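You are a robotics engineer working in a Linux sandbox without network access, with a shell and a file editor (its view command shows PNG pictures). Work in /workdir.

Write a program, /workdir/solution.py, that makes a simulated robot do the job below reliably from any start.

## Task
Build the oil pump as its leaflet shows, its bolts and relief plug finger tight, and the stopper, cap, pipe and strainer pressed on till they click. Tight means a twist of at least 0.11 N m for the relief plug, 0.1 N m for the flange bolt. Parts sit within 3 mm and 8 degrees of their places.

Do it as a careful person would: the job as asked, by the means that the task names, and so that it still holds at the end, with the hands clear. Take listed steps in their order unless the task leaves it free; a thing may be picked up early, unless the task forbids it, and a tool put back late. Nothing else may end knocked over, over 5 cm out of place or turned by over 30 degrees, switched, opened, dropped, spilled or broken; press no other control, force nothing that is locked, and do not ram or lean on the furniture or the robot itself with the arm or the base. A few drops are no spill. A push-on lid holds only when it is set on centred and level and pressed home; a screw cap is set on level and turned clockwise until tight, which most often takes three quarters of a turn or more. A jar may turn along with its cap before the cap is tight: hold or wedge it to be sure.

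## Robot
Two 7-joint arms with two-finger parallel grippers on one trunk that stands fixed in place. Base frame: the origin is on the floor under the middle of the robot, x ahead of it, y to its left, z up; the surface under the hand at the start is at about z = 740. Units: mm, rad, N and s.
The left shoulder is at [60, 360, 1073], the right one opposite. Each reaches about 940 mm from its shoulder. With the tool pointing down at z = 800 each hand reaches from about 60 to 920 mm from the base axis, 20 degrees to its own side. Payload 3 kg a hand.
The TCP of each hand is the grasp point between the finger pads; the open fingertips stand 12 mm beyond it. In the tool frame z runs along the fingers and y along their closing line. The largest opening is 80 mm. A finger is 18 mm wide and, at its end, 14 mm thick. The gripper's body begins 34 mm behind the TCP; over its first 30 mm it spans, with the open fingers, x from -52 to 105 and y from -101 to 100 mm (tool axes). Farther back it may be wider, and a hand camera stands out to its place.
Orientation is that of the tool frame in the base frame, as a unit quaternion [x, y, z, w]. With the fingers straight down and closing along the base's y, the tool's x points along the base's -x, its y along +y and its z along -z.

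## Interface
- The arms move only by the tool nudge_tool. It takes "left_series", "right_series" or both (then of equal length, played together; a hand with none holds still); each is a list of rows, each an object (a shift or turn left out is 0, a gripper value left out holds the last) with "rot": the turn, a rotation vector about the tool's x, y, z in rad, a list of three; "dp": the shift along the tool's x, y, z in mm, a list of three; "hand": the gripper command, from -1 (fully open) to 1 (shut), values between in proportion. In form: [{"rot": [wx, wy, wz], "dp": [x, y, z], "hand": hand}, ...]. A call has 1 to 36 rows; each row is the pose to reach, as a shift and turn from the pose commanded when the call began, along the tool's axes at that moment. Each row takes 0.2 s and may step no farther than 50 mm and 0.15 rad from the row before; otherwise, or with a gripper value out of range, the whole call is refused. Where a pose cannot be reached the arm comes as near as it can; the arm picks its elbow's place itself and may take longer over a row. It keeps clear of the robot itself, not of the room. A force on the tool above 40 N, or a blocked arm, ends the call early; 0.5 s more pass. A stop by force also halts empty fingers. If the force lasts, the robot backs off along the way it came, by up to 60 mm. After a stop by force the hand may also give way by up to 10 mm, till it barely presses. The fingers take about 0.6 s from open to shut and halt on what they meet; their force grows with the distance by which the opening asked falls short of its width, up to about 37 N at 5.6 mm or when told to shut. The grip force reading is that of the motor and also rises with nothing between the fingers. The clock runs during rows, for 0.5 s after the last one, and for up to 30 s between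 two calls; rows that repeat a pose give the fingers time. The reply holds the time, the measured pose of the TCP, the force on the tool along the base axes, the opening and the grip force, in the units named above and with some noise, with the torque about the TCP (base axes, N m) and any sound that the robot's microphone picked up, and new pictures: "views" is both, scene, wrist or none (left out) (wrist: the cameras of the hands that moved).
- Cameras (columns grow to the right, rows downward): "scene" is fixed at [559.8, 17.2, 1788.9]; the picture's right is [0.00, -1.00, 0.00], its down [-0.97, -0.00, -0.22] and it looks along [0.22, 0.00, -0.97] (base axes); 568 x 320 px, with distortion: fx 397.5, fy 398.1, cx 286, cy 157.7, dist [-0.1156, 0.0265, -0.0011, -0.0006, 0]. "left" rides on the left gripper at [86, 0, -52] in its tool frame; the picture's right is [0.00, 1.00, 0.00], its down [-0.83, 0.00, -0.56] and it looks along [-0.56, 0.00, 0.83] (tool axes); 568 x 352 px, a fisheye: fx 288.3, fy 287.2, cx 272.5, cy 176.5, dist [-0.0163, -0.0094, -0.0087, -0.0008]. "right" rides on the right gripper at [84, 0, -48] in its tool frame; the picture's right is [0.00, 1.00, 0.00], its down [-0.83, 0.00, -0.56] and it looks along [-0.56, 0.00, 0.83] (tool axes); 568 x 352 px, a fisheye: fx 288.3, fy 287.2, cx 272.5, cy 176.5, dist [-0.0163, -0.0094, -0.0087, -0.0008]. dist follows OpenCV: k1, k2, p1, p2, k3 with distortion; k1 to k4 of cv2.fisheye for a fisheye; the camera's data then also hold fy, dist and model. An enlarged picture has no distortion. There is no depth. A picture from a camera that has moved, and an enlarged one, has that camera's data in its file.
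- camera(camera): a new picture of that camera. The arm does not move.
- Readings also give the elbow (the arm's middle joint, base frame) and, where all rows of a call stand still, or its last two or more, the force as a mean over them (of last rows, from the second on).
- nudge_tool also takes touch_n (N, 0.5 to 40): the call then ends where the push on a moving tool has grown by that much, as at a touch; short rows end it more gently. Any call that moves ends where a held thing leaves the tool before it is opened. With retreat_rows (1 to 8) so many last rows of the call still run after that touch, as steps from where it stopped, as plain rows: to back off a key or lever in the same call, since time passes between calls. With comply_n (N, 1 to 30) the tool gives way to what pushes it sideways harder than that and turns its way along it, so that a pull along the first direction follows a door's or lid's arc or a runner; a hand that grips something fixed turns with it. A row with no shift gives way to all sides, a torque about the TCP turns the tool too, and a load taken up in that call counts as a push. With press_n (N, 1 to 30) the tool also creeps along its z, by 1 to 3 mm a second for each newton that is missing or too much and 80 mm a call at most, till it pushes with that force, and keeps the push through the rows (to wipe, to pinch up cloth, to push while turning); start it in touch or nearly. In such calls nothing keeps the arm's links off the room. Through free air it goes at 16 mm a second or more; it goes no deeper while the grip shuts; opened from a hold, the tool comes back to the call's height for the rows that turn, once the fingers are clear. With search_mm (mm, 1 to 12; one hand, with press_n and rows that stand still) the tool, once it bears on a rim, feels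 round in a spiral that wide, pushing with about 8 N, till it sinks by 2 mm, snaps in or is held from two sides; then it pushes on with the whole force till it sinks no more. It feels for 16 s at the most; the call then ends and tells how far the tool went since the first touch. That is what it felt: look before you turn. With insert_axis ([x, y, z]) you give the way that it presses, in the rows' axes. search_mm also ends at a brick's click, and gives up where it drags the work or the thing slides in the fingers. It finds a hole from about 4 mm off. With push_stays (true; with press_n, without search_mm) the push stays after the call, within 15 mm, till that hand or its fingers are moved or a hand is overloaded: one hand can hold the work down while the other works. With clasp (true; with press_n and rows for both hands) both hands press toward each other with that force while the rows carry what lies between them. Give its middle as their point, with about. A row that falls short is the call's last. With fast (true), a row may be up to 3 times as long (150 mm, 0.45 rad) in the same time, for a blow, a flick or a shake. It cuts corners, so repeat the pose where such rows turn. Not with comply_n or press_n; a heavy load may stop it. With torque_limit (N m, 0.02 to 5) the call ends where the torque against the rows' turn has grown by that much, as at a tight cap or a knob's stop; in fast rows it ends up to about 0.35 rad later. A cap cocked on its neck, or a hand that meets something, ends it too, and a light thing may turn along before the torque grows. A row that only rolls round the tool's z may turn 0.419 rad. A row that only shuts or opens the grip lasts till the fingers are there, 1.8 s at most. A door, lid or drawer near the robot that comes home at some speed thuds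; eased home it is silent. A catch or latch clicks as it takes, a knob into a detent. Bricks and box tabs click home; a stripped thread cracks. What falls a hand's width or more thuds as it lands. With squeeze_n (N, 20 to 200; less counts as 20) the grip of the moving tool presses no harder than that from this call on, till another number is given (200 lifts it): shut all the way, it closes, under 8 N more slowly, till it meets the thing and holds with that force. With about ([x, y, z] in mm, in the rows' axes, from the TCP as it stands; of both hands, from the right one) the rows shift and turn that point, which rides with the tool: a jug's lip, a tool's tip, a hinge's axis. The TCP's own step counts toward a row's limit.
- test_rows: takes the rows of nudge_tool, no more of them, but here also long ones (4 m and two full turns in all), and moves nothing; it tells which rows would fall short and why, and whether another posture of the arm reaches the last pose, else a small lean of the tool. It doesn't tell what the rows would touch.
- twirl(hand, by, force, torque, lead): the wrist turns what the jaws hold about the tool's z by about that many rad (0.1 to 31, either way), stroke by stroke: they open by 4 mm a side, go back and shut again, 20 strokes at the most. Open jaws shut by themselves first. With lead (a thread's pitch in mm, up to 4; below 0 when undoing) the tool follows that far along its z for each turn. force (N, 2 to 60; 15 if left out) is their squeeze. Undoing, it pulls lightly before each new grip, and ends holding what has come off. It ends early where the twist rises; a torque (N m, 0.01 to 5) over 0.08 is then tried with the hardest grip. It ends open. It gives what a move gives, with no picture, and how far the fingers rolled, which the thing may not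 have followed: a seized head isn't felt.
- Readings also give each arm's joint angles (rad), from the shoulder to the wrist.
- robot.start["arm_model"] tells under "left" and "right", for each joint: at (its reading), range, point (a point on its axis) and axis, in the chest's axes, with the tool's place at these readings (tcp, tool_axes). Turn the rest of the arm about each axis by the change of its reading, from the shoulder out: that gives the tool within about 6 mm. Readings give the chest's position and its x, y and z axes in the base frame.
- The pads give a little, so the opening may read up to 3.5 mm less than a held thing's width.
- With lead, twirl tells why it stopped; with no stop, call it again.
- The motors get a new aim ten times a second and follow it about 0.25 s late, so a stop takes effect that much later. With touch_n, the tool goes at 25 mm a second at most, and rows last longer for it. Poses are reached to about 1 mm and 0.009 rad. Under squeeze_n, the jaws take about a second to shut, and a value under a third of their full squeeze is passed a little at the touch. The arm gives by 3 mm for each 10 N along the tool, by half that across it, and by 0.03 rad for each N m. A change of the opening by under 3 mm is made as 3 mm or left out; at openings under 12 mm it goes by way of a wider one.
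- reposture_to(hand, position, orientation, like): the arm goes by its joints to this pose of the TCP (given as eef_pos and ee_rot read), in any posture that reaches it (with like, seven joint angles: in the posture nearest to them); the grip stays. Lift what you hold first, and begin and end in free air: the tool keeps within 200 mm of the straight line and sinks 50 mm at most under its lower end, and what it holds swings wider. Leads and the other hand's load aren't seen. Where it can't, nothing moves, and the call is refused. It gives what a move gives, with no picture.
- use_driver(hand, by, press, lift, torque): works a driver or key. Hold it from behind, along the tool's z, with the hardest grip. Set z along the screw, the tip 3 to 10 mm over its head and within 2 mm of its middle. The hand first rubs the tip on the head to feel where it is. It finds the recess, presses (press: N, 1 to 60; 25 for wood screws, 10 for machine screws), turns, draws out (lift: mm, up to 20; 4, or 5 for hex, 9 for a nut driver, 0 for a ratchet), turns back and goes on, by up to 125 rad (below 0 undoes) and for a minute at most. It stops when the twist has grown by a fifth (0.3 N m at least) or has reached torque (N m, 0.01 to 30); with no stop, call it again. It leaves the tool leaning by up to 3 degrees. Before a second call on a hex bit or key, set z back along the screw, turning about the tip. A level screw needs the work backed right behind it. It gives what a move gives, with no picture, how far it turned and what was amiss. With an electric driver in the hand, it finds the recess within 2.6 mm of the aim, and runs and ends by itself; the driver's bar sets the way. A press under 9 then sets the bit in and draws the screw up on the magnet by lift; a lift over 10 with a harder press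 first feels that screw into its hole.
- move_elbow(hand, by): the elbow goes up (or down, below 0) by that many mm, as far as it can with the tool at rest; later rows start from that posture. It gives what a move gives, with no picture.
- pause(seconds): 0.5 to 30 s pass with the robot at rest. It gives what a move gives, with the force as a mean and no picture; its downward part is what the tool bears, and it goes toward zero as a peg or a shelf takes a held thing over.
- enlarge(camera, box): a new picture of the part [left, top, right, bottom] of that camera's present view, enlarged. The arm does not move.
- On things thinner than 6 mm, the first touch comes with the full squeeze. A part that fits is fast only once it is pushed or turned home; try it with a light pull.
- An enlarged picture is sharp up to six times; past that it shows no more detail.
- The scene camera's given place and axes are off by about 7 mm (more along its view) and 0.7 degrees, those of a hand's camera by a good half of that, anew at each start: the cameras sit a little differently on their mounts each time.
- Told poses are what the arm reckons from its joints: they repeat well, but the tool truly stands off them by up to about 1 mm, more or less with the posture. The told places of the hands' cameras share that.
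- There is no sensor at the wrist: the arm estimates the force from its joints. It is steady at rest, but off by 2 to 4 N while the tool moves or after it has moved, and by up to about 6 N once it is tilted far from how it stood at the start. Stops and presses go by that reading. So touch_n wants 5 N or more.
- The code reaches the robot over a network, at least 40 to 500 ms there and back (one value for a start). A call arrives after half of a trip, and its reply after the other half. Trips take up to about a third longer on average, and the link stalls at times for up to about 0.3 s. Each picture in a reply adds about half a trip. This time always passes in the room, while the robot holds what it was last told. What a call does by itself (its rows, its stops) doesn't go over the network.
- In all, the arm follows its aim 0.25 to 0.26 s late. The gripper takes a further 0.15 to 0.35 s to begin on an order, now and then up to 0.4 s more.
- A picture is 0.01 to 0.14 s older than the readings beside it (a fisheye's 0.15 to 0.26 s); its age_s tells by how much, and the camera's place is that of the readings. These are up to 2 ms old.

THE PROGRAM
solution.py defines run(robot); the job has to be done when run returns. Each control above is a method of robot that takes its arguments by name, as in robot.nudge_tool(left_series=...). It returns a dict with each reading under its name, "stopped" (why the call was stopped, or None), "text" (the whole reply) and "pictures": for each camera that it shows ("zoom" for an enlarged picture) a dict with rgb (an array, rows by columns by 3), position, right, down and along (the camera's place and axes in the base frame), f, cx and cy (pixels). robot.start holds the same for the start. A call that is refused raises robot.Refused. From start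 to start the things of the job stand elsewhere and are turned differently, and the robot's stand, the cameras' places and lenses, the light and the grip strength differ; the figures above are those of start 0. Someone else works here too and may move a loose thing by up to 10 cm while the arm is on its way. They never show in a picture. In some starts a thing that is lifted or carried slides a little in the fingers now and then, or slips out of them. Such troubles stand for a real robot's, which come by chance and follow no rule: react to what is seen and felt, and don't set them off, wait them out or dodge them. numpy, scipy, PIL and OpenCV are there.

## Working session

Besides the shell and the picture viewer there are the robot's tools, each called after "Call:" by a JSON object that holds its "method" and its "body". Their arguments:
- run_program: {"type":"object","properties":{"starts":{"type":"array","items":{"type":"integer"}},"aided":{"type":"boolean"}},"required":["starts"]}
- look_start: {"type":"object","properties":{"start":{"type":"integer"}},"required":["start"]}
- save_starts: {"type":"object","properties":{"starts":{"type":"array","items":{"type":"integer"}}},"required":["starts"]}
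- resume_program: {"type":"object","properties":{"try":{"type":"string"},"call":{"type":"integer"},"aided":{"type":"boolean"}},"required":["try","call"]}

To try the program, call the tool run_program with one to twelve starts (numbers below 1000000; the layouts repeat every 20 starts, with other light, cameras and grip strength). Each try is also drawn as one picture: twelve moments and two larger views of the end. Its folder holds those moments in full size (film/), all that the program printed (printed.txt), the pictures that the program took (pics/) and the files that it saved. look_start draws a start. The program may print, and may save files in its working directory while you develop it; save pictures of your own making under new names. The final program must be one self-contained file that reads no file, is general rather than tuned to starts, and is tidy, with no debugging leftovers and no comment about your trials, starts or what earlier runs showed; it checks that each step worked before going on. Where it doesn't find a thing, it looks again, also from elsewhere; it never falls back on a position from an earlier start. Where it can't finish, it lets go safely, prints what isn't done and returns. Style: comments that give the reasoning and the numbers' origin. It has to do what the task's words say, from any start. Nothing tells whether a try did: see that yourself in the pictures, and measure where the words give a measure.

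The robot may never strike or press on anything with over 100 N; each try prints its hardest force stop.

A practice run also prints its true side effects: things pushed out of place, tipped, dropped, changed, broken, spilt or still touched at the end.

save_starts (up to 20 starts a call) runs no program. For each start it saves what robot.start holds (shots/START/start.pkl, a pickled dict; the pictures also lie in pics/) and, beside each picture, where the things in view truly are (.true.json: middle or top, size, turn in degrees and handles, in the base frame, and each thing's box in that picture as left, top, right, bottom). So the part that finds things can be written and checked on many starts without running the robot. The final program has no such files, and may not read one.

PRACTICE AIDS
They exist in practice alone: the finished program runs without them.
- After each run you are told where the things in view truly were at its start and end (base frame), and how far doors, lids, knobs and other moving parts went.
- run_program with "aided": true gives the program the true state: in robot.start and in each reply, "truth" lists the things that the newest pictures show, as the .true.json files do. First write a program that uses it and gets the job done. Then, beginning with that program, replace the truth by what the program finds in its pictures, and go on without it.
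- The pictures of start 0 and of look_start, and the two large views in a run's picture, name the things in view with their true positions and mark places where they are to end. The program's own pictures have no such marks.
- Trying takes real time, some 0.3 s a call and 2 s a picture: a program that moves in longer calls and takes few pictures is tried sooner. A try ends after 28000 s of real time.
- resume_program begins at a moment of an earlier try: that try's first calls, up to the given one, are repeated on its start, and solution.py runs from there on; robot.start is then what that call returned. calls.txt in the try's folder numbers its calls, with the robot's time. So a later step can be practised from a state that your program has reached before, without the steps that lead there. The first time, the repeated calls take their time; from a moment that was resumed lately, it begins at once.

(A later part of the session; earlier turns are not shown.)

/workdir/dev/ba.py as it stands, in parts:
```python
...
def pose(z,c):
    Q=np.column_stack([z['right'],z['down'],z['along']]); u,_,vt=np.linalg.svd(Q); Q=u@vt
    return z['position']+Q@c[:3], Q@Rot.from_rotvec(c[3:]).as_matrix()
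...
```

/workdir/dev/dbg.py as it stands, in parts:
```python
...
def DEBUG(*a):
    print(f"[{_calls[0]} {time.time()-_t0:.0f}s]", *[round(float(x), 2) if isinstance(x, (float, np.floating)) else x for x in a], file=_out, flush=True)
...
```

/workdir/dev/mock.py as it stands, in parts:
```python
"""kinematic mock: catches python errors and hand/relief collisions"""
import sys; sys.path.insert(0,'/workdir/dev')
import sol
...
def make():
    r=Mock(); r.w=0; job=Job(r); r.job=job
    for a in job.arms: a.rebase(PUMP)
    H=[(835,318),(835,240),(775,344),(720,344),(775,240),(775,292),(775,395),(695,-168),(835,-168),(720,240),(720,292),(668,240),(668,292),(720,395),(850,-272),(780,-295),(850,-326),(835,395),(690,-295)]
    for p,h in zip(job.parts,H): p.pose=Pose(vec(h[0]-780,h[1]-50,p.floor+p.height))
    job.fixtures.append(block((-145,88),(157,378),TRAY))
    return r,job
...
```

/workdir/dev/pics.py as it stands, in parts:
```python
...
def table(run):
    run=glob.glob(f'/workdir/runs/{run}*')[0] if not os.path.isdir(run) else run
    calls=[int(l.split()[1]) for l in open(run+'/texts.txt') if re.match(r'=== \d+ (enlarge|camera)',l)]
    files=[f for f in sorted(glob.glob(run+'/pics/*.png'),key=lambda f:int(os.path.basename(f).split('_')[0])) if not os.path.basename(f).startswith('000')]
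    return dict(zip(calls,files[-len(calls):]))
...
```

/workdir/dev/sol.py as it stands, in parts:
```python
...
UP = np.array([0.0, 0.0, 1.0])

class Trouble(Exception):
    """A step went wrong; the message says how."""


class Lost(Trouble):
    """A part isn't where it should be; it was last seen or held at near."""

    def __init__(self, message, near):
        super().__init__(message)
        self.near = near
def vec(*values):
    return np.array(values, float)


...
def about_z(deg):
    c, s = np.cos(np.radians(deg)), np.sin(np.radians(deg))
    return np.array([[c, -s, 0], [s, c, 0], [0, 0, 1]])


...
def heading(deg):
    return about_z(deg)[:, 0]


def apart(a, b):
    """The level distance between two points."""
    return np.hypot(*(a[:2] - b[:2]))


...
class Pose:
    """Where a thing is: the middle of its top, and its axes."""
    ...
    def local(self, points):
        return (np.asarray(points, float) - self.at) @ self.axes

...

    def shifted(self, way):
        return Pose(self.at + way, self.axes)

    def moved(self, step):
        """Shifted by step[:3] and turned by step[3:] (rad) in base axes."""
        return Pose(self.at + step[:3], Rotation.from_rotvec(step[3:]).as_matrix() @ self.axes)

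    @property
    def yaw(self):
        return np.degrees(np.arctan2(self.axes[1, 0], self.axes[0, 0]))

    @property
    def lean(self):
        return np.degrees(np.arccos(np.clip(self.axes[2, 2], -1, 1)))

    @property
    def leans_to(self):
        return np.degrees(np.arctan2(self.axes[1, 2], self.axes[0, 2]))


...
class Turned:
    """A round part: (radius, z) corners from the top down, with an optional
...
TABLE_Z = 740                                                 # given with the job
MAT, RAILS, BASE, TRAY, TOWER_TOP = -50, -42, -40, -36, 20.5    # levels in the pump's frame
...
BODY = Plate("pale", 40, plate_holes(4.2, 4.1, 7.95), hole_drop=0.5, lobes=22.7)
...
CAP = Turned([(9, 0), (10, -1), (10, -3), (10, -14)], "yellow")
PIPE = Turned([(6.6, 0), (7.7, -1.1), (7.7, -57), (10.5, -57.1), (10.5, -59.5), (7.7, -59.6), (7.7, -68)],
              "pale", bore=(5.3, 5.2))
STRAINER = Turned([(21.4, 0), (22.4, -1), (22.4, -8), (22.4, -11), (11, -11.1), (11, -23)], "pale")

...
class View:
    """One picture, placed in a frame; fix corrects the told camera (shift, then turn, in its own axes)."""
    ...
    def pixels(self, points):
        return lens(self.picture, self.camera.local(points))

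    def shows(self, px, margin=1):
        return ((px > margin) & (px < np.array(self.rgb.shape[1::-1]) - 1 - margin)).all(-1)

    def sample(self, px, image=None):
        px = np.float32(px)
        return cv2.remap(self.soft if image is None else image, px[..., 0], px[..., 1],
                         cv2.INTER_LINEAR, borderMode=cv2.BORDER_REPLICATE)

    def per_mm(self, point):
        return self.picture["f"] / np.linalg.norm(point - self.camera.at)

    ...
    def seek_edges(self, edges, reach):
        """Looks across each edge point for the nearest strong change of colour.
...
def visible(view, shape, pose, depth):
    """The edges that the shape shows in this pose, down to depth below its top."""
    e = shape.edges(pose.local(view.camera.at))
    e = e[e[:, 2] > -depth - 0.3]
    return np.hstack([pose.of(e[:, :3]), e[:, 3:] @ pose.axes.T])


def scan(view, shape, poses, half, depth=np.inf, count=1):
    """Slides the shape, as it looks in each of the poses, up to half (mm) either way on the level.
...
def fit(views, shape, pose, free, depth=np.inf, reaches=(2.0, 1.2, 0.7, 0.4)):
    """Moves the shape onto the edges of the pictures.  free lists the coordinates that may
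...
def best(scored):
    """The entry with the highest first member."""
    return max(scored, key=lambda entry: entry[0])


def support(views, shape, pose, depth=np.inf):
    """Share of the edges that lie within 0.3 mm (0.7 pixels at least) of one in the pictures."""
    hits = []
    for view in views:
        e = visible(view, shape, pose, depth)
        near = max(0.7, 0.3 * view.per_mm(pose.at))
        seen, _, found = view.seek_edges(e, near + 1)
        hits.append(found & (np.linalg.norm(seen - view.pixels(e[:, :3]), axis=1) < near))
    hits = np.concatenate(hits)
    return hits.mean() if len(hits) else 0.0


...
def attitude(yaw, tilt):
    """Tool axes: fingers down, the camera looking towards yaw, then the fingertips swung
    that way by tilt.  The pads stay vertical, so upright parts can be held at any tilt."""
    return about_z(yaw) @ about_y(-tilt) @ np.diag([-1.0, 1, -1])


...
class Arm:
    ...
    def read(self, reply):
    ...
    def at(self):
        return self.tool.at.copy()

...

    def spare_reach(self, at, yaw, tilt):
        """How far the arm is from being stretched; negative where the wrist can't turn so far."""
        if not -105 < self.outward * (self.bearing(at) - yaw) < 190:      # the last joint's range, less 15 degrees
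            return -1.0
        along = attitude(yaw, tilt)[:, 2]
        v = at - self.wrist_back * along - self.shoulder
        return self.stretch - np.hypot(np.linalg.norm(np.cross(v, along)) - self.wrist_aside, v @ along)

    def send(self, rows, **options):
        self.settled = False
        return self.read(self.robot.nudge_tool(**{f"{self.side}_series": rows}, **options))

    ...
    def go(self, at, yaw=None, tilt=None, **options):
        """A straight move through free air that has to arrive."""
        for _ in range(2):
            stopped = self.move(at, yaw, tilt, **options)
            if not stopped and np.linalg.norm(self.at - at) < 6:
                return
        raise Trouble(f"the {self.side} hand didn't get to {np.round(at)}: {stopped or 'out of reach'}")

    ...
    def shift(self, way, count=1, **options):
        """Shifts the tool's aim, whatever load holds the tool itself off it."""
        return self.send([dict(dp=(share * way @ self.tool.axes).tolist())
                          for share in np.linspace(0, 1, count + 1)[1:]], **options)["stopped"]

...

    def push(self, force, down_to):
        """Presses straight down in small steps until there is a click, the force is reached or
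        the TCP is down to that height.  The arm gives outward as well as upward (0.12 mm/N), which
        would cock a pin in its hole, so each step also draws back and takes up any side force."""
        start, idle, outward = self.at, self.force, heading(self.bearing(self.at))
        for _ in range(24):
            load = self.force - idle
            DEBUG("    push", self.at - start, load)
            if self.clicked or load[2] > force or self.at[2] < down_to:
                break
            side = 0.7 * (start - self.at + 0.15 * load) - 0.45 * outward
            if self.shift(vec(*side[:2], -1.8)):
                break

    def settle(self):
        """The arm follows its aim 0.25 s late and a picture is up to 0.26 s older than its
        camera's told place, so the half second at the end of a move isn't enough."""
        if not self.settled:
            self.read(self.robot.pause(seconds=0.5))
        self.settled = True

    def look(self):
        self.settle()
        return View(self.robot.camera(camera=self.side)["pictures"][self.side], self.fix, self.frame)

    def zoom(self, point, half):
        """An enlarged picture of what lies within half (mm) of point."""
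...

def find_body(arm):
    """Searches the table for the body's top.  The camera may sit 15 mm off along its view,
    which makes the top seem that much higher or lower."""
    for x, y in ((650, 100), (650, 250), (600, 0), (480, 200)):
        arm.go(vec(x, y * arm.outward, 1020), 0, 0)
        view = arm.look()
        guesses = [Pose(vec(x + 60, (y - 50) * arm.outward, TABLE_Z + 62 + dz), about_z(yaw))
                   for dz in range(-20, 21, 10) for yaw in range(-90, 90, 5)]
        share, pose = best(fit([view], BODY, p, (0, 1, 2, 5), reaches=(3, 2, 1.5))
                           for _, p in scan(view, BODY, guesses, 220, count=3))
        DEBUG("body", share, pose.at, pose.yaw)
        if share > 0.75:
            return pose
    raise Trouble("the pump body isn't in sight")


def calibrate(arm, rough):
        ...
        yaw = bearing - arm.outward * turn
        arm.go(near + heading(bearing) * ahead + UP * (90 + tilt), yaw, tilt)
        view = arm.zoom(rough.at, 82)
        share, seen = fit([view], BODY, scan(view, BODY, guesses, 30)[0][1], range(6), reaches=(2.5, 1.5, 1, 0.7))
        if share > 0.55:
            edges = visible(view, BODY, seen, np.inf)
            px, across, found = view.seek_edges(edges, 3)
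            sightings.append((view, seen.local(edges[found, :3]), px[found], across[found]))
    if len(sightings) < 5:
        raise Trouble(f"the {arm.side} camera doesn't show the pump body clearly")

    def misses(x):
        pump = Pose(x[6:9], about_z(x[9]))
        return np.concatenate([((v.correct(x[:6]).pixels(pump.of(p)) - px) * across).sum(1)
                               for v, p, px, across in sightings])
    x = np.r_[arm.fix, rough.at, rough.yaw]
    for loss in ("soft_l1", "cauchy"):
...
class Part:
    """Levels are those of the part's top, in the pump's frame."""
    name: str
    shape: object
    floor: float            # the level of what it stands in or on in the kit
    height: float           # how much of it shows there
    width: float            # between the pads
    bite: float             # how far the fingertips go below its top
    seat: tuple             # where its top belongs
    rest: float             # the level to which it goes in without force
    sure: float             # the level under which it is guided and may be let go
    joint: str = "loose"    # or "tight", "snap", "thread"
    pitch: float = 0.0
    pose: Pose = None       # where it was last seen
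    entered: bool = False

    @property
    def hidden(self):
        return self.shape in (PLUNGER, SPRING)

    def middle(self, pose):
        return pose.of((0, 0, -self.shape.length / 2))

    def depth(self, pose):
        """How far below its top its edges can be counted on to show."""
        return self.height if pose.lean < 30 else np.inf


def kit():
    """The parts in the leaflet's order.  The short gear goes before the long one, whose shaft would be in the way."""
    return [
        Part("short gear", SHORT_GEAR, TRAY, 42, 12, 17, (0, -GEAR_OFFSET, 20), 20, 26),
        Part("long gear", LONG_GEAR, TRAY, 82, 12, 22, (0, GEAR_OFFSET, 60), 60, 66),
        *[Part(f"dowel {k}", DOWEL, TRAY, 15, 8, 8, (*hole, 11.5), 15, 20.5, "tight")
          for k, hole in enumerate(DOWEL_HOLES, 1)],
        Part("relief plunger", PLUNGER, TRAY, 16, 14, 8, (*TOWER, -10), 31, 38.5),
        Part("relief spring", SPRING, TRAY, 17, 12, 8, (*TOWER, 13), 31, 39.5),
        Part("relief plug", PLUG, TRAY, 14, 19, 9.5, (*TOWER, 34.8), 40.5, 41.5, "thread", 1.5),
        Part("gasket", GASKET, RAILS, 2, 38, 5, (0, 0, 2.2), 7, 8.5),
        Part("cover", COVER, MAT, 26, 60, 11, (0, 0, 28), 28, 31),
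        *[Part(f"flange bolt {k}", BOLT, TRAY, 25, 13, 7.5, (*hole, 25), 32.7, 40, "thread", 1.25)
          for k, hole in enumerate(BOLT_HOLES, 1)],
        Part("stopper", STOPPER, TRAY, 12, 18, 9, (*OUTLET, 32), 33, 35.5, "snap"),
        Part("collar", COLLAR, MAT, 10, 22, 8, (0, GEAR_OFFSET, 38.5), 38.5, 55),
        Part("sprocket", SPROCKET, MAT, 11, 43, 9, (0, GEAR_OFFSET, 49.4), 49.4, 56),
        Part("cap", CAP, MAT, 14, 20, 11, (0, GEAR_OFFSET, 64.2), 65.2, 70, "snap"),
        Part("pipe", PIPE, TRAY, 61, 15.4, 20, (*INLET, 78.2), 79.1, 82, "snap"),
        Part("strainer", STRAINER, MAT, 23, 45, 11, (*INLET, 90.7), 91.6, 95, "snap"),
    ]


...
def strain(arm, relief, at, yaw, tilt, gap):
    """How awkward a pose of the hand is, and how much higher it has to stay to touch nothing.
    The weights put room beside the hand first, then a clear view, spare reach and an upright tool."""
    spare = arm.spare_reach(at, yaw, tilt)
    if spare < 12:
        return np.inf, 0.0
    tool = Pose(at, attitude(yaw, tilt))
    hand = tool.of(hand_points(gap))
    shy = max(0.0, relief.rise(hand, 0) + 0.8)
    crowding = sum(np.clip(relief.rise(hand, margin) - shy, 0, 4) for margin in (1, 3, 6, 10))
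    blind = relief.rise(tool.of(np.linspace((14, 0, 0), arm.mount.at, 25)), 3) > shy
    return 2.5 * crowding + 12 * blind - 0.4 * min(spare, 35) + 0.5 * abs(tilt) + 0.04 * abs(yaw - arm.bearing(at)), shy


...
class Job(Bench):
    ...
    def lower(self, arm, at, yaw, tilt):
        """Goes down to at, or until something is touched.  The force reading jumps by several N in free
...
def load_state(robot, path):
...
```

```bash
cd /workdir && cat > dev/ov.py <<'E'
import sys,json; sys.path.insert(0,'/workdir/dev')
from sol import *
import sol
from pics import table
from PIL import Image
def load(run,state='0'):
    return load_state(None,f'/workdir/runs/{run}/state_{state}.pkl')
def side_of(run,call):
    for l in open(f'/workdir/runs/{run}/texts.txt'):
        if l.startswith(f'=== {call} '): return 'left' if 'left' in l else 'right'
def view(run,call,job,T=None):
    T=T or table(run); c=max(x for x in T if x<=call); f=T[c]
    pic=json.load(open(f[:-4]+'.json')); pic['rgb']=np.array(Image.open(f).convert('RGB'))
    arm=job.arms[side_of(run,c)=='right']
    return View(pic,arm.fix,arm.frame)
def draw(v,shape,pose,depth=np.inf,size=560,crop=None):
    e=visible(v,shape,pose,depth); near=max(0.7,0.3*v.per_mm(pose.at)); seen,_,found=v.seek_edges(e,near+1); px=v.pixels(e[:,:3])
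    ok=found&(np.linalg.norm(seen-px,axis=1)<near)
    im=np.uint8(v.rgb); lo=np.maximum(px.min(0)-12,0).astype(int); hi=(px.max(0)+12).astype(int); im=im[lo[1]:hi[1],lo[0]:hi[0]]
    s=size/max(im.shape[:2]); im=cv2.resize(im,None,fx=s,fy=s,interpolation=cv2.INTER_CUBIC)
    for p,o in zip(px,ok): cv2.circle(im,tuple(int(x) for x in (p-lo+0.5)*s),1,(0,255,0) if o else (255,0,0),-1)
    out=np.zeros((size,size,3),np.uint8); out[:im.shape[0],:im.shape[1]]=im[:size,:size]
    return out
def save(ims,cols):
    ims=ims+[np.zeros_like(ims[0])]*(-len(ims)%cols)
    Image.fromarray(np.vstack([np.hstack(ims[i:i+cols]) for i in range(0,len(ims),cols)])).save('/workdir/m0.png')
E
grep -a "pipe plan" -A12 runs/021_start48/out.txt | grep -a "glance\|gauge\|hand" | cut -c1-100
python3 - <<'E'
import sys; sys.path.insert(0,'/workdir/dev')
from ov import *
r='021_start48'; job=load(r); T=table(r)
st,pi=job.parts[18],job.parts[17]
import re
L=open(f'runs/{r}/out.txt').read(); c=[int(x) for x in re.findall(r'\[(\d+) \d+s\]   (?:glance|gauge pipe)',L[L.index('pipe plan'):])[:3]]
ims=[]
for call,p,pose in((719,st,st.pose),(722,st,st.pose),(736,st,Pose(vec(-38,0,91.8))),(c[0],pi,pi.pose),(c[1],pi,pi.pose),(c[2],pi,Pose(vec(-38,0,79.1)))):
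    v=view(r,call,job,T); s,q=fit([v],p.shape,pose,(0,1),p.height); print(call,s,q.at); ims.append(draw(v,p.shape,q,p.height))
save(ims,3)
E
```

```text
[679 2949s]   glance 0.66 [ 0.6 -0.6  0. ]
[682 2952s]   glance 0.45 [ 0.9 -0.5  0. ]
[690 2980s]   in hand 0.66 0.06 16.0 
[695 3004s]   gauge pipe 0.45 0.5 78.51 0.0 0.0 
719 0.7602040816326531 [ -88.2 -345.1  -27. ]
722 0.8586956521739131 [ -87.4 -344.8  -27. ]
736 0.5303867403314917 [-38.    0.2  91.8]
679 0.6587301587301587 [ 56.9 344.9  25. ]
682 0.46558704453441296 [ 57.2 345.   25. ]
695 0.508 [-38.5   0.6  79.1]
```

View /workdir/m0.png

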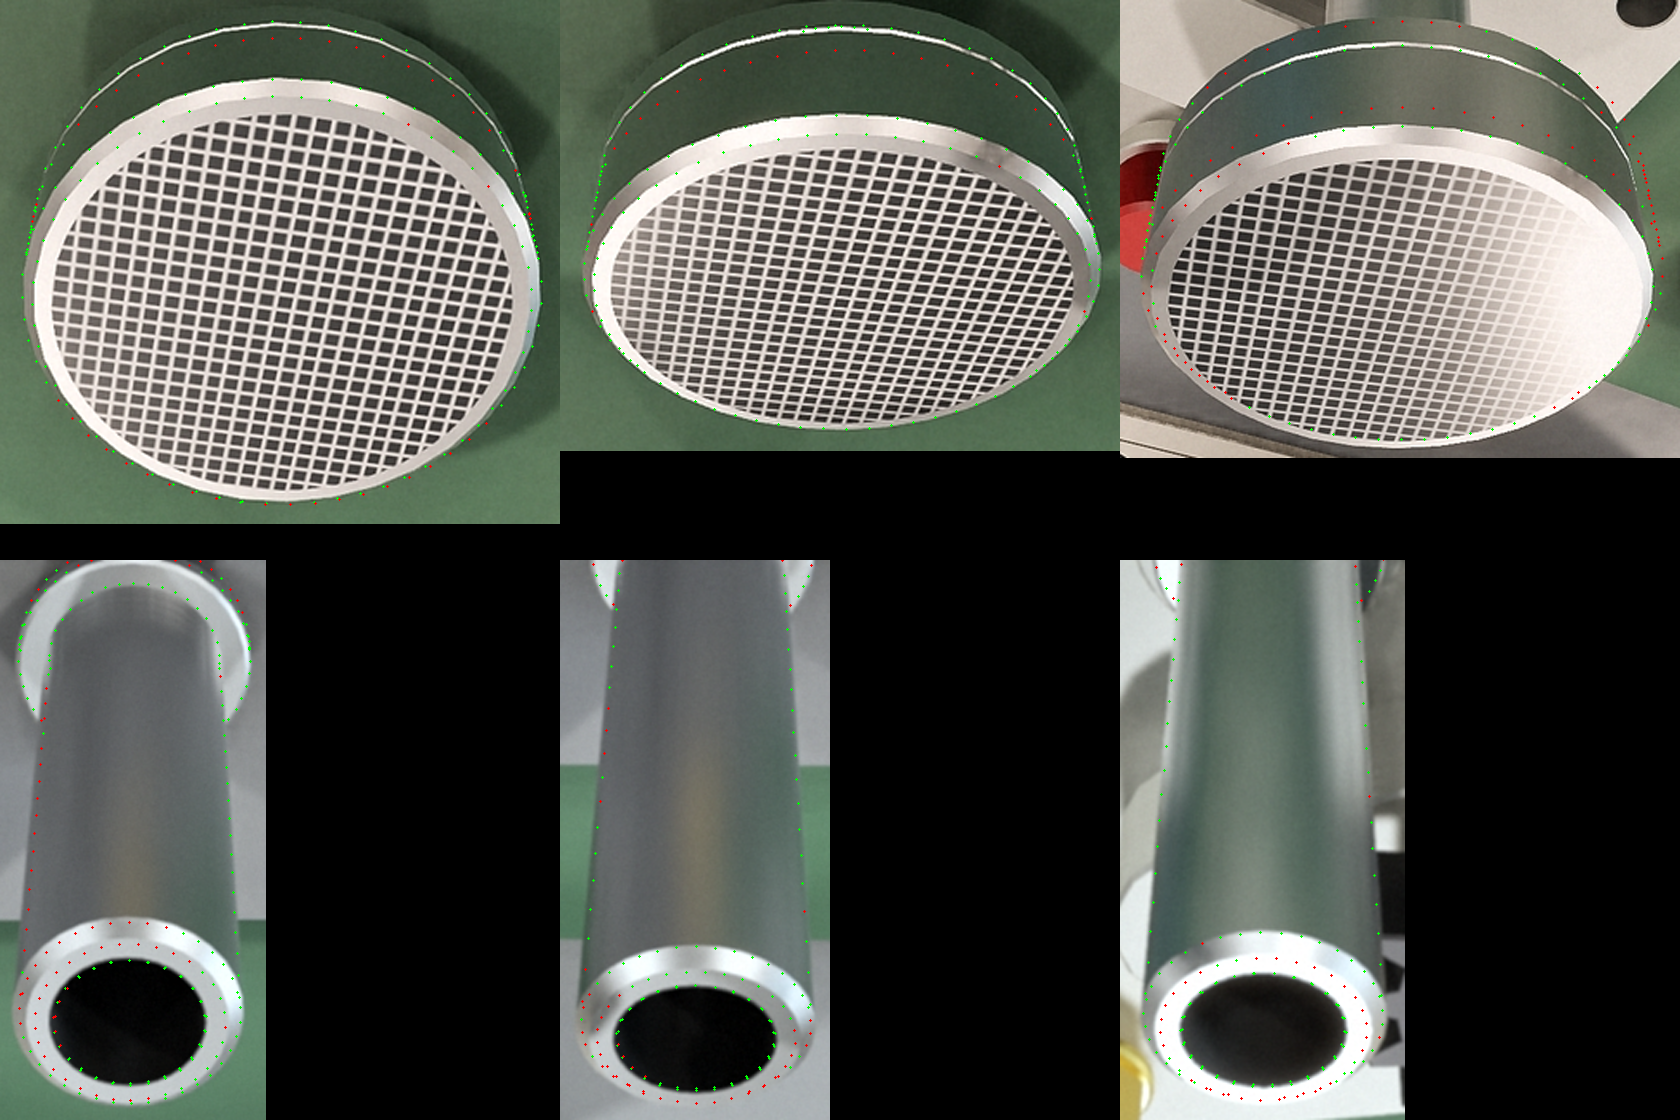

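```bash
cd /workdir && cat > dev/t14.py <<'E'
import sys,re; sys.path.insert(0,'/workdir/dev')
from ov import *
def views(name,k,seat):
    out=[]
    for n in (48,49,51,52):
        r=f'021_start{n}'; job=load(r); T=table(r); L=open(f'runs/{r}/out.txt').read(); L=L[L.index(name+' plan'):]
        c=[int(x) for x in re.findall(r'\[(\d+) \d+s\]   (?:glance|gauge '+name+')',L)[:3]]
        p=job.parts[k]
        out+=[([view(r,c[0],job,T),view(r,c[1],job,T)],p.pose,(0,1,2)),([view(r,c[2],job,T)],Pose(vec(*seat)),(0,1))]
    return out
def search(make,x,V,depth,steps):
    def score(x):
        sh=make(*x); return np.array([fit(v,sh,p,f,depth,reaches=(1.5,0.7,0.4))[0] for v,p,f in V])
    s=score(x); print(x,s.round(2))
    for it in range(2):
        for i,st in enumerate(steps):
            for d in (-1,1):
                while True:
                    y=list(x); y[i]=round(y[i]+d*st,2); t=score(y)
                    if t.mean()>s.mean()+0.002: x,s=y,t
                    else: break
        print(x,s.round(2),flush=True)
    sh=make(*x); print([fit(v,sh,p,f,depth)[1].at for v,p,f in V])
np.set_printoptions(precision=2)
search(lambda R,c,cz,b,F,z0,z1:Turned([(R-c,0),(R,-cz),(R,-z0),(F,-z0-0.1),(F,-z1),(R,-z1-0.1),(R,-68)],'pale',bore=(b+0.1,b)),[8,1.2,1.2,5.2,10.5,57,59.5],views('pipe',17,(-38,0,79.1)),61,[0.1,0.2,0.2,0.1,0.2,0.4,0.4])
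search(lambda R,c,cz,z,r2,z2:Turned([(R-c,0),(R,-cz),(R,-z),(r2,-z-0.5),(r2,-z2),(11,-z2-0.1),(11,-23)],'pale'),[22.2,1.1,1.1,9.5,21.4,13],views('strainer',18,(-38,0,91.6)),23,[0.2,0.2,0.2,0.4,0.3,0.5])
E
time python3 dev/t14.py
```

```text
[8, 1.2, 1.2, 5.2, 10.5, 57, 59.5] [0.69 0.63 0.73 0.66 0.71 0.64 0.67 0.64]
[8, 1.0, 1.2, 5.3, 10.5, 56.2, 59.5] [0.73 0.63 0.77 0.65 0.74 0.63 0.7  0.65]
[8, 1.0, 1.2, 5.4, 10.3, 55.8, 59.5] [0.75 0.63 0.78 0.66 0.77 0.64 0.74 0.65]
[array([ 56.39, 344.83,  25.75]), array([-38.38,   0.59,  79.1 ]), array([ 54.01, 344.95,  25.91]), array([-38.27,  -0.29,  79.1 ]), array([ 54.97, 344.93,  25.63]), array([-38.91,  -0.02,  79.1 ]), array([ 52.45, 345.58,  25.99]), array([-38.15,   0.38,  79.1 ])]
[22.2, 1.1, 1.1, 9.5, 21.4, 13] [0.73 0.43 0.75 0.77 0.72 0.84 0.71 0.8 ]
[22.2, 1.1, 0.9, 9.5, 21.1, 11.0] [0.78 0.9  0.78 0.89 0.72 0.94 0.74 0.9 ]
[22.2, 1.1, 0.9, 10.3, 21.7, 11.0] [0.89 0.96 0.9  0.9  0.76 0.97 0.88 0.94]
[array([ -88.97, -345.15,  -25.95]), array([-36.26,   0.56,  91.6 ]), array([ -88.8 , -344.94,  -26.14]), array([-37.65,   0.88,  91.6 ]), array([ -89.02, -344.74,  -25.7 ]), array([-37.13,   0.74,  91.6 ]), array([ -87.44, -345.19,  -26.03]), array([-37.2 ,   1.19,  91.6 ])]
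real	0m14.298s
user	0m14.282s
sys	0m0.152s
```

```bash
cd /workdir && cat >> dev/ov.py <<'E'
def plan_view(v,x0,x1,y0,y1,z,s=3):
    x,y=np.meshgrid(np.arange(x1,x0,-1/s),np.arange(y1,y0,-1/s),indexing='ij')
    im=np.uint8(v.sample(v.pixels(np.stack([x,y,np.full(x.shape,z)],-1)),v.rgb)).copy()
    for gx in range(int(np.ceil(x0/20))*20,x1,20): cv2.putText(im,str(gx),(0,int((x1-gx)*s)),0,0.35,(255,0,255)); im[min(int((x1-gx)*s),len(im)-1),::6]=(255,0,255)
    for gy in range(int(np.ceil(y0/20))*20,y1,20): cv2.putText(im,str(gy),(int((y1-gy)*s),10),0,0.35,(255,0,255)); im[::6,min(int((y1-gy)*s),im.shape[1]-1)]=(255,0,255)
    return im
E
python3 - <<'E'
import sys; sys.path.insert(0,'/workdir/dev')
from ov import *
r='021_start54'; job=load(r); T=table(r); print(job.parts[7].pose.at, [ (c,T[c][-9:]) for c in T if 530<c<548][:3])
ims=[plan_view(view(r,c,job,T),-180,140,-380,-60,-42,2) for c in (534,)]
r='021_start50'; job=load(r); T=table(r); cs=[c for c in T if c>400 and 'zoom' not in T[c]]; print(cs)
ims+=[plan_view(view(r,cs[0],job,T),-180,140,-380,-60,-42,2)]
save(ims,2)
E
```

```text
[ -85.6 -218.8  -40. ] [(535, '_left.png'), (536, '_zoom.png'), (537, '_zoom.png')]
[648]
```

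View /workdir/m0.png

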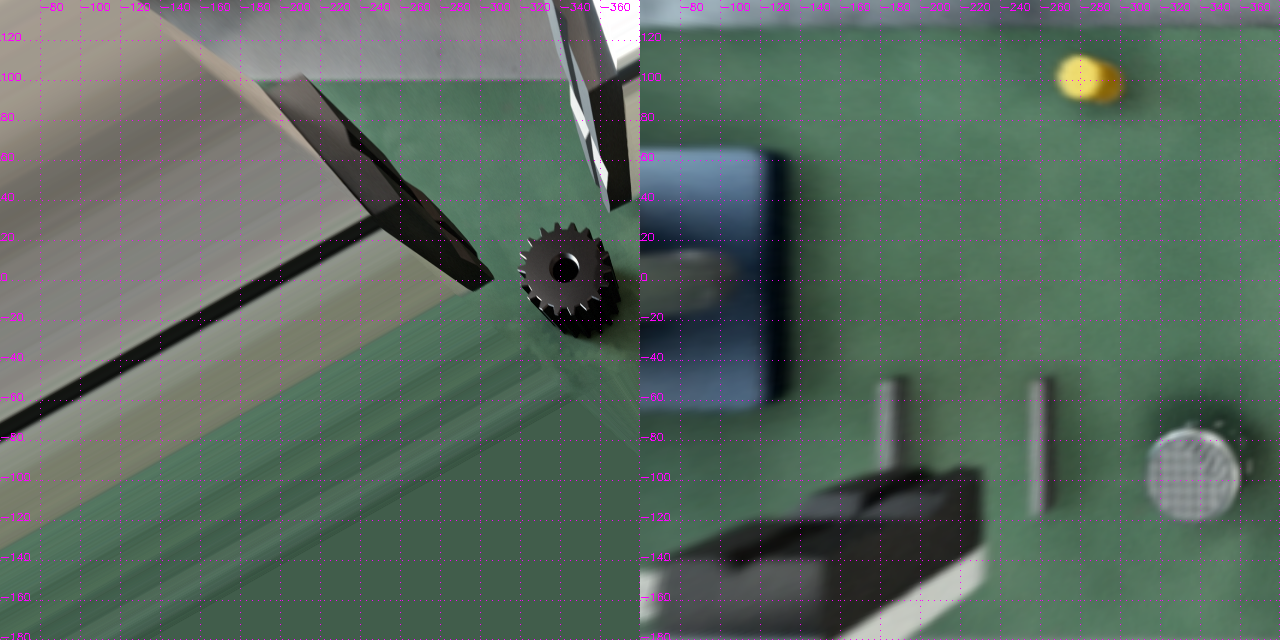

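```bash
cd /workdir && rm -rf dev/src_old && cp -r dev/src dev/src_old && cat > dev/ed.py <<'E'
def sub(name, *pairs):
    import glob
    f = glob.glob(f'/workdir/dev/src/{name}*')[0]; t = open(f).read()
    for a, b in zip(pairs[::2], pairs[1::2]):
        assert t.count(a) == 1, (f, t.count(a), a[:80])
        t = t.replace(a, b)
    open(f, 'w').write(t)
def between(name, a, b, new):
    """replaces from the start of a up to the start of b (None: the end)"""
    import glob
    f = glob.glob(f'/workdir/dev/src/{name}*')[0]; t = open(f).read()
    assert t.count(a) == 1, (f, t.count(a), a)
    i = t.index(a); j = t.index(b, i + 1) if b else len(t)
    open(f, 'w').write(t[:i] + new + t[j:])
E
python3 - <<'E'
import sys; sys.path.insert(0,'/workdir/dev')
from ed import *
sub('b_', '''PIPE = Turned([(6.6, 0), (7.7, -1.1), (7.7, -57), (10.5, -57.1), (10.5, -59.5), (7.7, -59.6), (7.7, -68)],
              "pale", bore=(5.3, 5.2))
STRAINER = Turned([(21.4, 0), (22.4, -1), (22.4, -8), (22.4, -11), (11, -11.1), (11, -23)], "pale")''',
'''PIPE = Turned([(7, 0), (8, -1.1), (8, -56), (10.3, -56.1), (10.3, -59.5), (8, -59.6), (8, -68)],
              "pale", bore=(5.5, 5.4))
STRAINER = Turned([(21.1, 0), (22.2, -0.9), (22.2, -10.3), (21.7, -11), (11, -11.1), (11, -23.8)], "pale")''')
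sub('f_', 'PIPE, TRAY, 61, 15.4,', 'PIPE, TRAY, 61.8, 16,', 'STRAINER, MAT, 23, 45,', 'STRAINER, MAT, 23.8, 44.4,',
'''    pose: Pose = None       # where it was last seen
''', '''    home: Pose = None       # where it was first seen
    pose: Pose = None       # where it was last seen
''',
'''    def middle(self, pose):''', '''    @property
    def flat(self):
        return isinstance(self.shape, Plate)

    def middle(self, pose):''',
'''        return self.height if pose.lean < 30 else np.inf
''', '''        return self.height if pose.lean < 30 else np.inf

    def in_seat(self, pose):
        """Whether it is in its seat: right down if it goes in loosely, else far enough to be pressed or screwed."""
        highest = self.seat[2] + 1.8 if self.joint == "loose" else self.sure + 1
        return (apart(pose.at, self.seat) < 2 and self.seat[2] - 2 < pose.at[2] < highest
                and pose.lean < (2 if self.flat else 6))
''')
sub('a_', '''    return np.hypot(*(a[:2] - b[:2]))''', '''    return np.hypot(a[0] - b[0], a[1] - b[1])''',
'''class Trouble(Exception):
    """A step went wrong; the message says how."""


class Lost(Trouble):
    """A part isn't where it should be; it was last seen or held at near."""

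    def __init__(self, message, near):
''', '''class Trouble(Exception):
    """A step went wrong; the message says how.  If a part has gone astray, near is where it last was."""

    def __init__(self, message, near=None):
''')
sub('c_', '''    hits = []
    for view in views:
        e = visible(view, shape, pose, depth)
        near = max(0.7, 0.3 * view.per_mm(pose.at))
        seen, _, found = view.seek_edges(e, near + 1)
        hits.append(found & (np.linalg.norm(seen - view.pixels(e[:, :3]), axis=1) < near))
    hits = np.concatenate(hits)
    return hits.mean() if len(hits) else 0.0
''', '''    hits, total = 0, 0
    for view in views:
        e = visible(view, shape, pose, depth)
        px, near = view.pixels(e[:, :3]), max(0.7, 0.3 * view.per_mm(pose.at))
        seen, _, found = view.seek_edges(e, near + 1)
        hits += np.sum(found & (np.linalg.norm(seen - px, axis=1) < near))
        total += max(view.shows(px).sum(), 0.7 * len(px))       # some of it may be out of the picture
    return hits / max(total, 1)
''')
between('d_', '    def spare_reach(self', '    def send(self', '''    def spare_reach(self, at, yaw, tilt):
        """How far the arm is from being stretched."""
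        along = attitude(yaw, tilt)[:, 2]
        v = at - self.wrist_back * along - self.shoulder
        return self.stretch - np.hypot(np.linalg.norm(np.cross(v, along)) - self.wrist_aside, v @ along)

    def reaches(self, at, yaw, tilt, spare):
        """Whether there is that much reach to spare, and 15 degrees of the last joint's range."""
        return -105 < self.outward * (self.bearing(at) - yaw) < 190 and self.spare_reach(at, yaw, tilt) > spare

''')
between('d_', '    def push(self', '    def settle(self', '''    def push(self, force, down_to):
        """Presses straight down in small steps until there is a click, the force is reached or the TCP is
        down to that height, then takes the load off.  The arm gives outward as well as upward (0.12 mm/N),
        which would cock a pin in its hole, so each step also draws back and takes up any side force."""
        start, idle, outward = self.at, self.force, heading(self.bearing(self.at))
        aim = start
        for _ in range(24):
            load = self.force - idle
            DEBUG("    push", self.at - start, load)
            if self.clicked or load[2] > force or self.at[2] < down_to:
                break
            step = vec(*(0.7 * (start - self.at + 0.15 * load) - 0.45 * outward)[:2], -1.8)
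            aim = aim + step
            if self.shift(step):
                return          # stopped by force: the robot gives way by itself
        self.shift(self.at - aim, 2)

''')
sub('f_', '''    spare = arm.spare_reach(at, yaw, tilt)
    if spare < 12:
        return np.inf, 0.0
''', '''    if not arm.reaches(at, yaw, tilt, 12):
        return np.inf, 0.0
''', '''    return 2.5 * crowding + 12 * blind - 0.4 * min(spare, 35) + 0.5 * abs(tilt) + 0.04 * abs(yaw - arm.bearing(at)), shy''',
'''    spare = min(arm.spare_reach(at, yaw, tilt), 35)
    return 2.5 * crowding + 12 * blind - 0.4 * spare + 0.5 * abs(tilt) + 0.04 * abs(yaw - arm.bearing(at)), shy''')
between('e_', 'def find_body', '    if len(sightings) < 5', '''def spot_body(view, rough):
    """Fits the body's top in an enlarged picture, from a rough idea of its pose."""
    guesses = [Pose(rough.at + UP * dz, about_z(rough.yaw + turn)) for dz in range(-38, 39, 2) for turn in (-2, 0, 2)]
    return fit([view], BODY, scan(view, BODY, guesses, 30)[0][1], range(6), reaches=(2.5, 1.5, 1, 0.7))


def find_body(arm):
    """Searches the table for the body's top.  The camera may sit 15 mm off along its view,
    which makes the top seem that much higher or lower."""
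    for x, y in ((650, 100), (650, 250), (600, 0), (480, 200)):
        arm.go(vec(x, y * arm.outward, 1020), 0, 0)
        view = arm.look()
        guesses = [Pose(vec(x + 60, (y - 50) * arm.outward, TABLE_Z + 62 + dz), about_z(yaw))
                   for dz in range(-20, 21, 10) for yaw in range(-90, 90, 5)]
        share, pose = best(fit([view], BODY, p, (0, 1, 2, 5), reaches=(3, 2, 1.5))
                           for _, p in scan(view, BODY, guesses, 220, count=3))
        DEBUG("body", share, pose.at, pose.yaw)
        if share > 0.4 and spot_body(arm.zoom(pose.at, 82), pose)[0] > 0.55:
            return pose
    raise Trouble("the pump body isn't in sight")


def calibrate(arm, rough):
    """Finds the camera's true mounting and the pump's pose together, from pictures of the
    body's top with the hand turned (for the offset across the tool) and tilted (along it)."""
    bearing = arm.bearing(rough.at)
    near = rough.at - heading(bearing) * max(20, apart(rough.at, arm.shoulder) - 780)
    sightings = []
    for turn, tilt, ahead in ((0, 0, 0), (-75, 0, 0), (0, 25, 0), (0, -15, -30), (75, 0, 0), (150, 0, 0)):
        yaw = bearing - arm.outward * turn
        arm.go(near + heading(bearing) * ahead + UP * (90 + tilt), yaw, tilt)
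        view = arm.zoom(rough.at, 82)
        share, seen = spot_body(view, rough)
        DEBUG("  body", turn, tilt, share)
        if share > 0.5:
            edges = visible(view, BODY, seen, np.inf)
            px, across, found = view.seek_edges(edges, 3)
            sightings.append((view, seen.local(edges[found, :3]), px[found], across[found]))
''')
sub('e_', 'if len(sightings) < 5:', 'if len(sightings) < 4:')
E
cat dev/t11.py | head -50; grep -a -h "calib" runs/021*/out.txt | cut -c1-140
```

```text
import sys,pickle,time; sys.path.insert(0,'/workdir/dev')
from sol import *
class R: pass
r=R(); r.start=pickle.load(open('shots/0/start.pkl','rb'))
job=Job(r)
for a in job.arms: a.rebase(Pose(vec(780,50,802)))
H=[(835,318),(835,240),(775,344),(720,344),(775,240),(775,292),(775,395),(695,-168),(835,-168),(720,240),(720,292),(668,240),(668,292),(720,395),(850,-272),(780,-295),(850,-326),(835,395),(690,-295)]
for p,h in zip(job.parts,H): p.pose=Pose(vec(h[0]-780,h[1]-50,p.floor+p.height))
job.fixtures.append(block((-145,88),(157,378),TRAY))
if __name__=='__main__':
  for p in job.parts:
    job.plan(p); p.pose=Pose(vec(*p.seat)); p.entered=True
[24 110s] calib left [ 1.9  6.6 -4.7] [0.5 0.1 0.2] [779.7  49.3 801.2] 0.19 5 0.32
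[46 165s] calib right [-0.9  1.1  4.9] [-0.1 -0.3 -0. ] [779.6  49.8 801. ] -0.03 6 0.29
[24 127s] calib left [ 0.8  0.2 -2.2] [ 0.3  0.1 -0.1] [780.4  50.1 802.9] 0.24 5 0.37
[46 184s] calib right [-0.2 -0.2  4.9] [ 0.1  0.4 -0.1] [780.2  50.3 801.7] -0.06 6 0.26
[24 121s] calib left [-2.6  3.4  6.9] [-0.2 -0.3 -0. ] [779.8  50.7 799.8] -0.14 5 0.38
[46 180s] calib right [ 0.4  4.6 -7.3] [ 0.3 -0.2  0. ] [780.1  49.6 802.1] -0.14 6 0.29
[24 122s] calib left [-2.2 -0.  -5.7] [-0.2  0.   0.1] [779.9  49.8 802. ] 0.36 5 0.38
[46 180s] calib right [ 1.1  4.5 -4.9] [ 0.5 -0.2  0.2] [780.7  49.6 802.3] 0.01 6 0.42
[24 121s] calib left [ 1.5  0.6 -2.5] [0.1 0.4 0.1] [779.4  49.  801.3] -0.12 5 0.34
[46 174s] calib right [-2.2  0.2  7.9] [ 0.4  0.1 -0.2] [779.6  49.3 801. ] -0.08 6 0.39
[24 93s] calib left [ 3.2  1.4 -4.2] [-0.1 -0.5  0.1] [780.   49.6 801.8] -0.47 5 0.29
[46 160s] calib right [ 0.5  1.6 -2.8] [-0.  -0.2  0.1] [780.1  50.  802.7] -0.29 6 0.31
[24 100s] calib left [-2.   0.7  8.4] [ 0.1 -0.  -0.5] [780.   50.1 801.8] 0.08 5 0.35
[46 167s] calib right [-0.6  2.8 -4.6] [0.2 0.2 0.1] [779.1  51.  801.4] 0.17 6 0.32
[24 122s] calib left [-4.1  3.1  1.1] [0.  0.2 0.4] [779.6  50.  801.1] 0.03 5 0.32
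[46 175s] calib right [0.8 3.5 2.6] [ 0.2 -0.1  0.3] [780.1  50.3 802.5] -0.03 6 0.41
[24 127s] calib left [ 0.3 -2.8 -1.6] [0.1 0.3 0.1] [780.   49.8 801.8] -0.01 5 0.36
[46 184s] calib right [-1.8  0.7 -3.9] [ 0.3 -0.2 -0.2] [780.3  49.8 801.9] -0.04 6 0.43
[27 139s] calib left [-5.8  0.5 -6.9] [-0.2  0.2 -0.1] [780.   49.8 801.9] 0.02 5 0.37
[49 195s] calib right [ 0.2 -1.1  6.8] [ 0.1  0.3 -0.2] [779.9  50.1 801.2] 0.01 6 0.41
    calibrate(left, find_body(left))
[24 104s] calib left [1.8 3.8 7.3] [0.4 0.  0.4] [779.2  49.9 802. ] 0.31 5 0.39
[46 170s] calib right [ 1.2  2.5 -7.2] [0.1 0.1 0.2] [780.1  50.  801.7] 0.11 6 0.31
```

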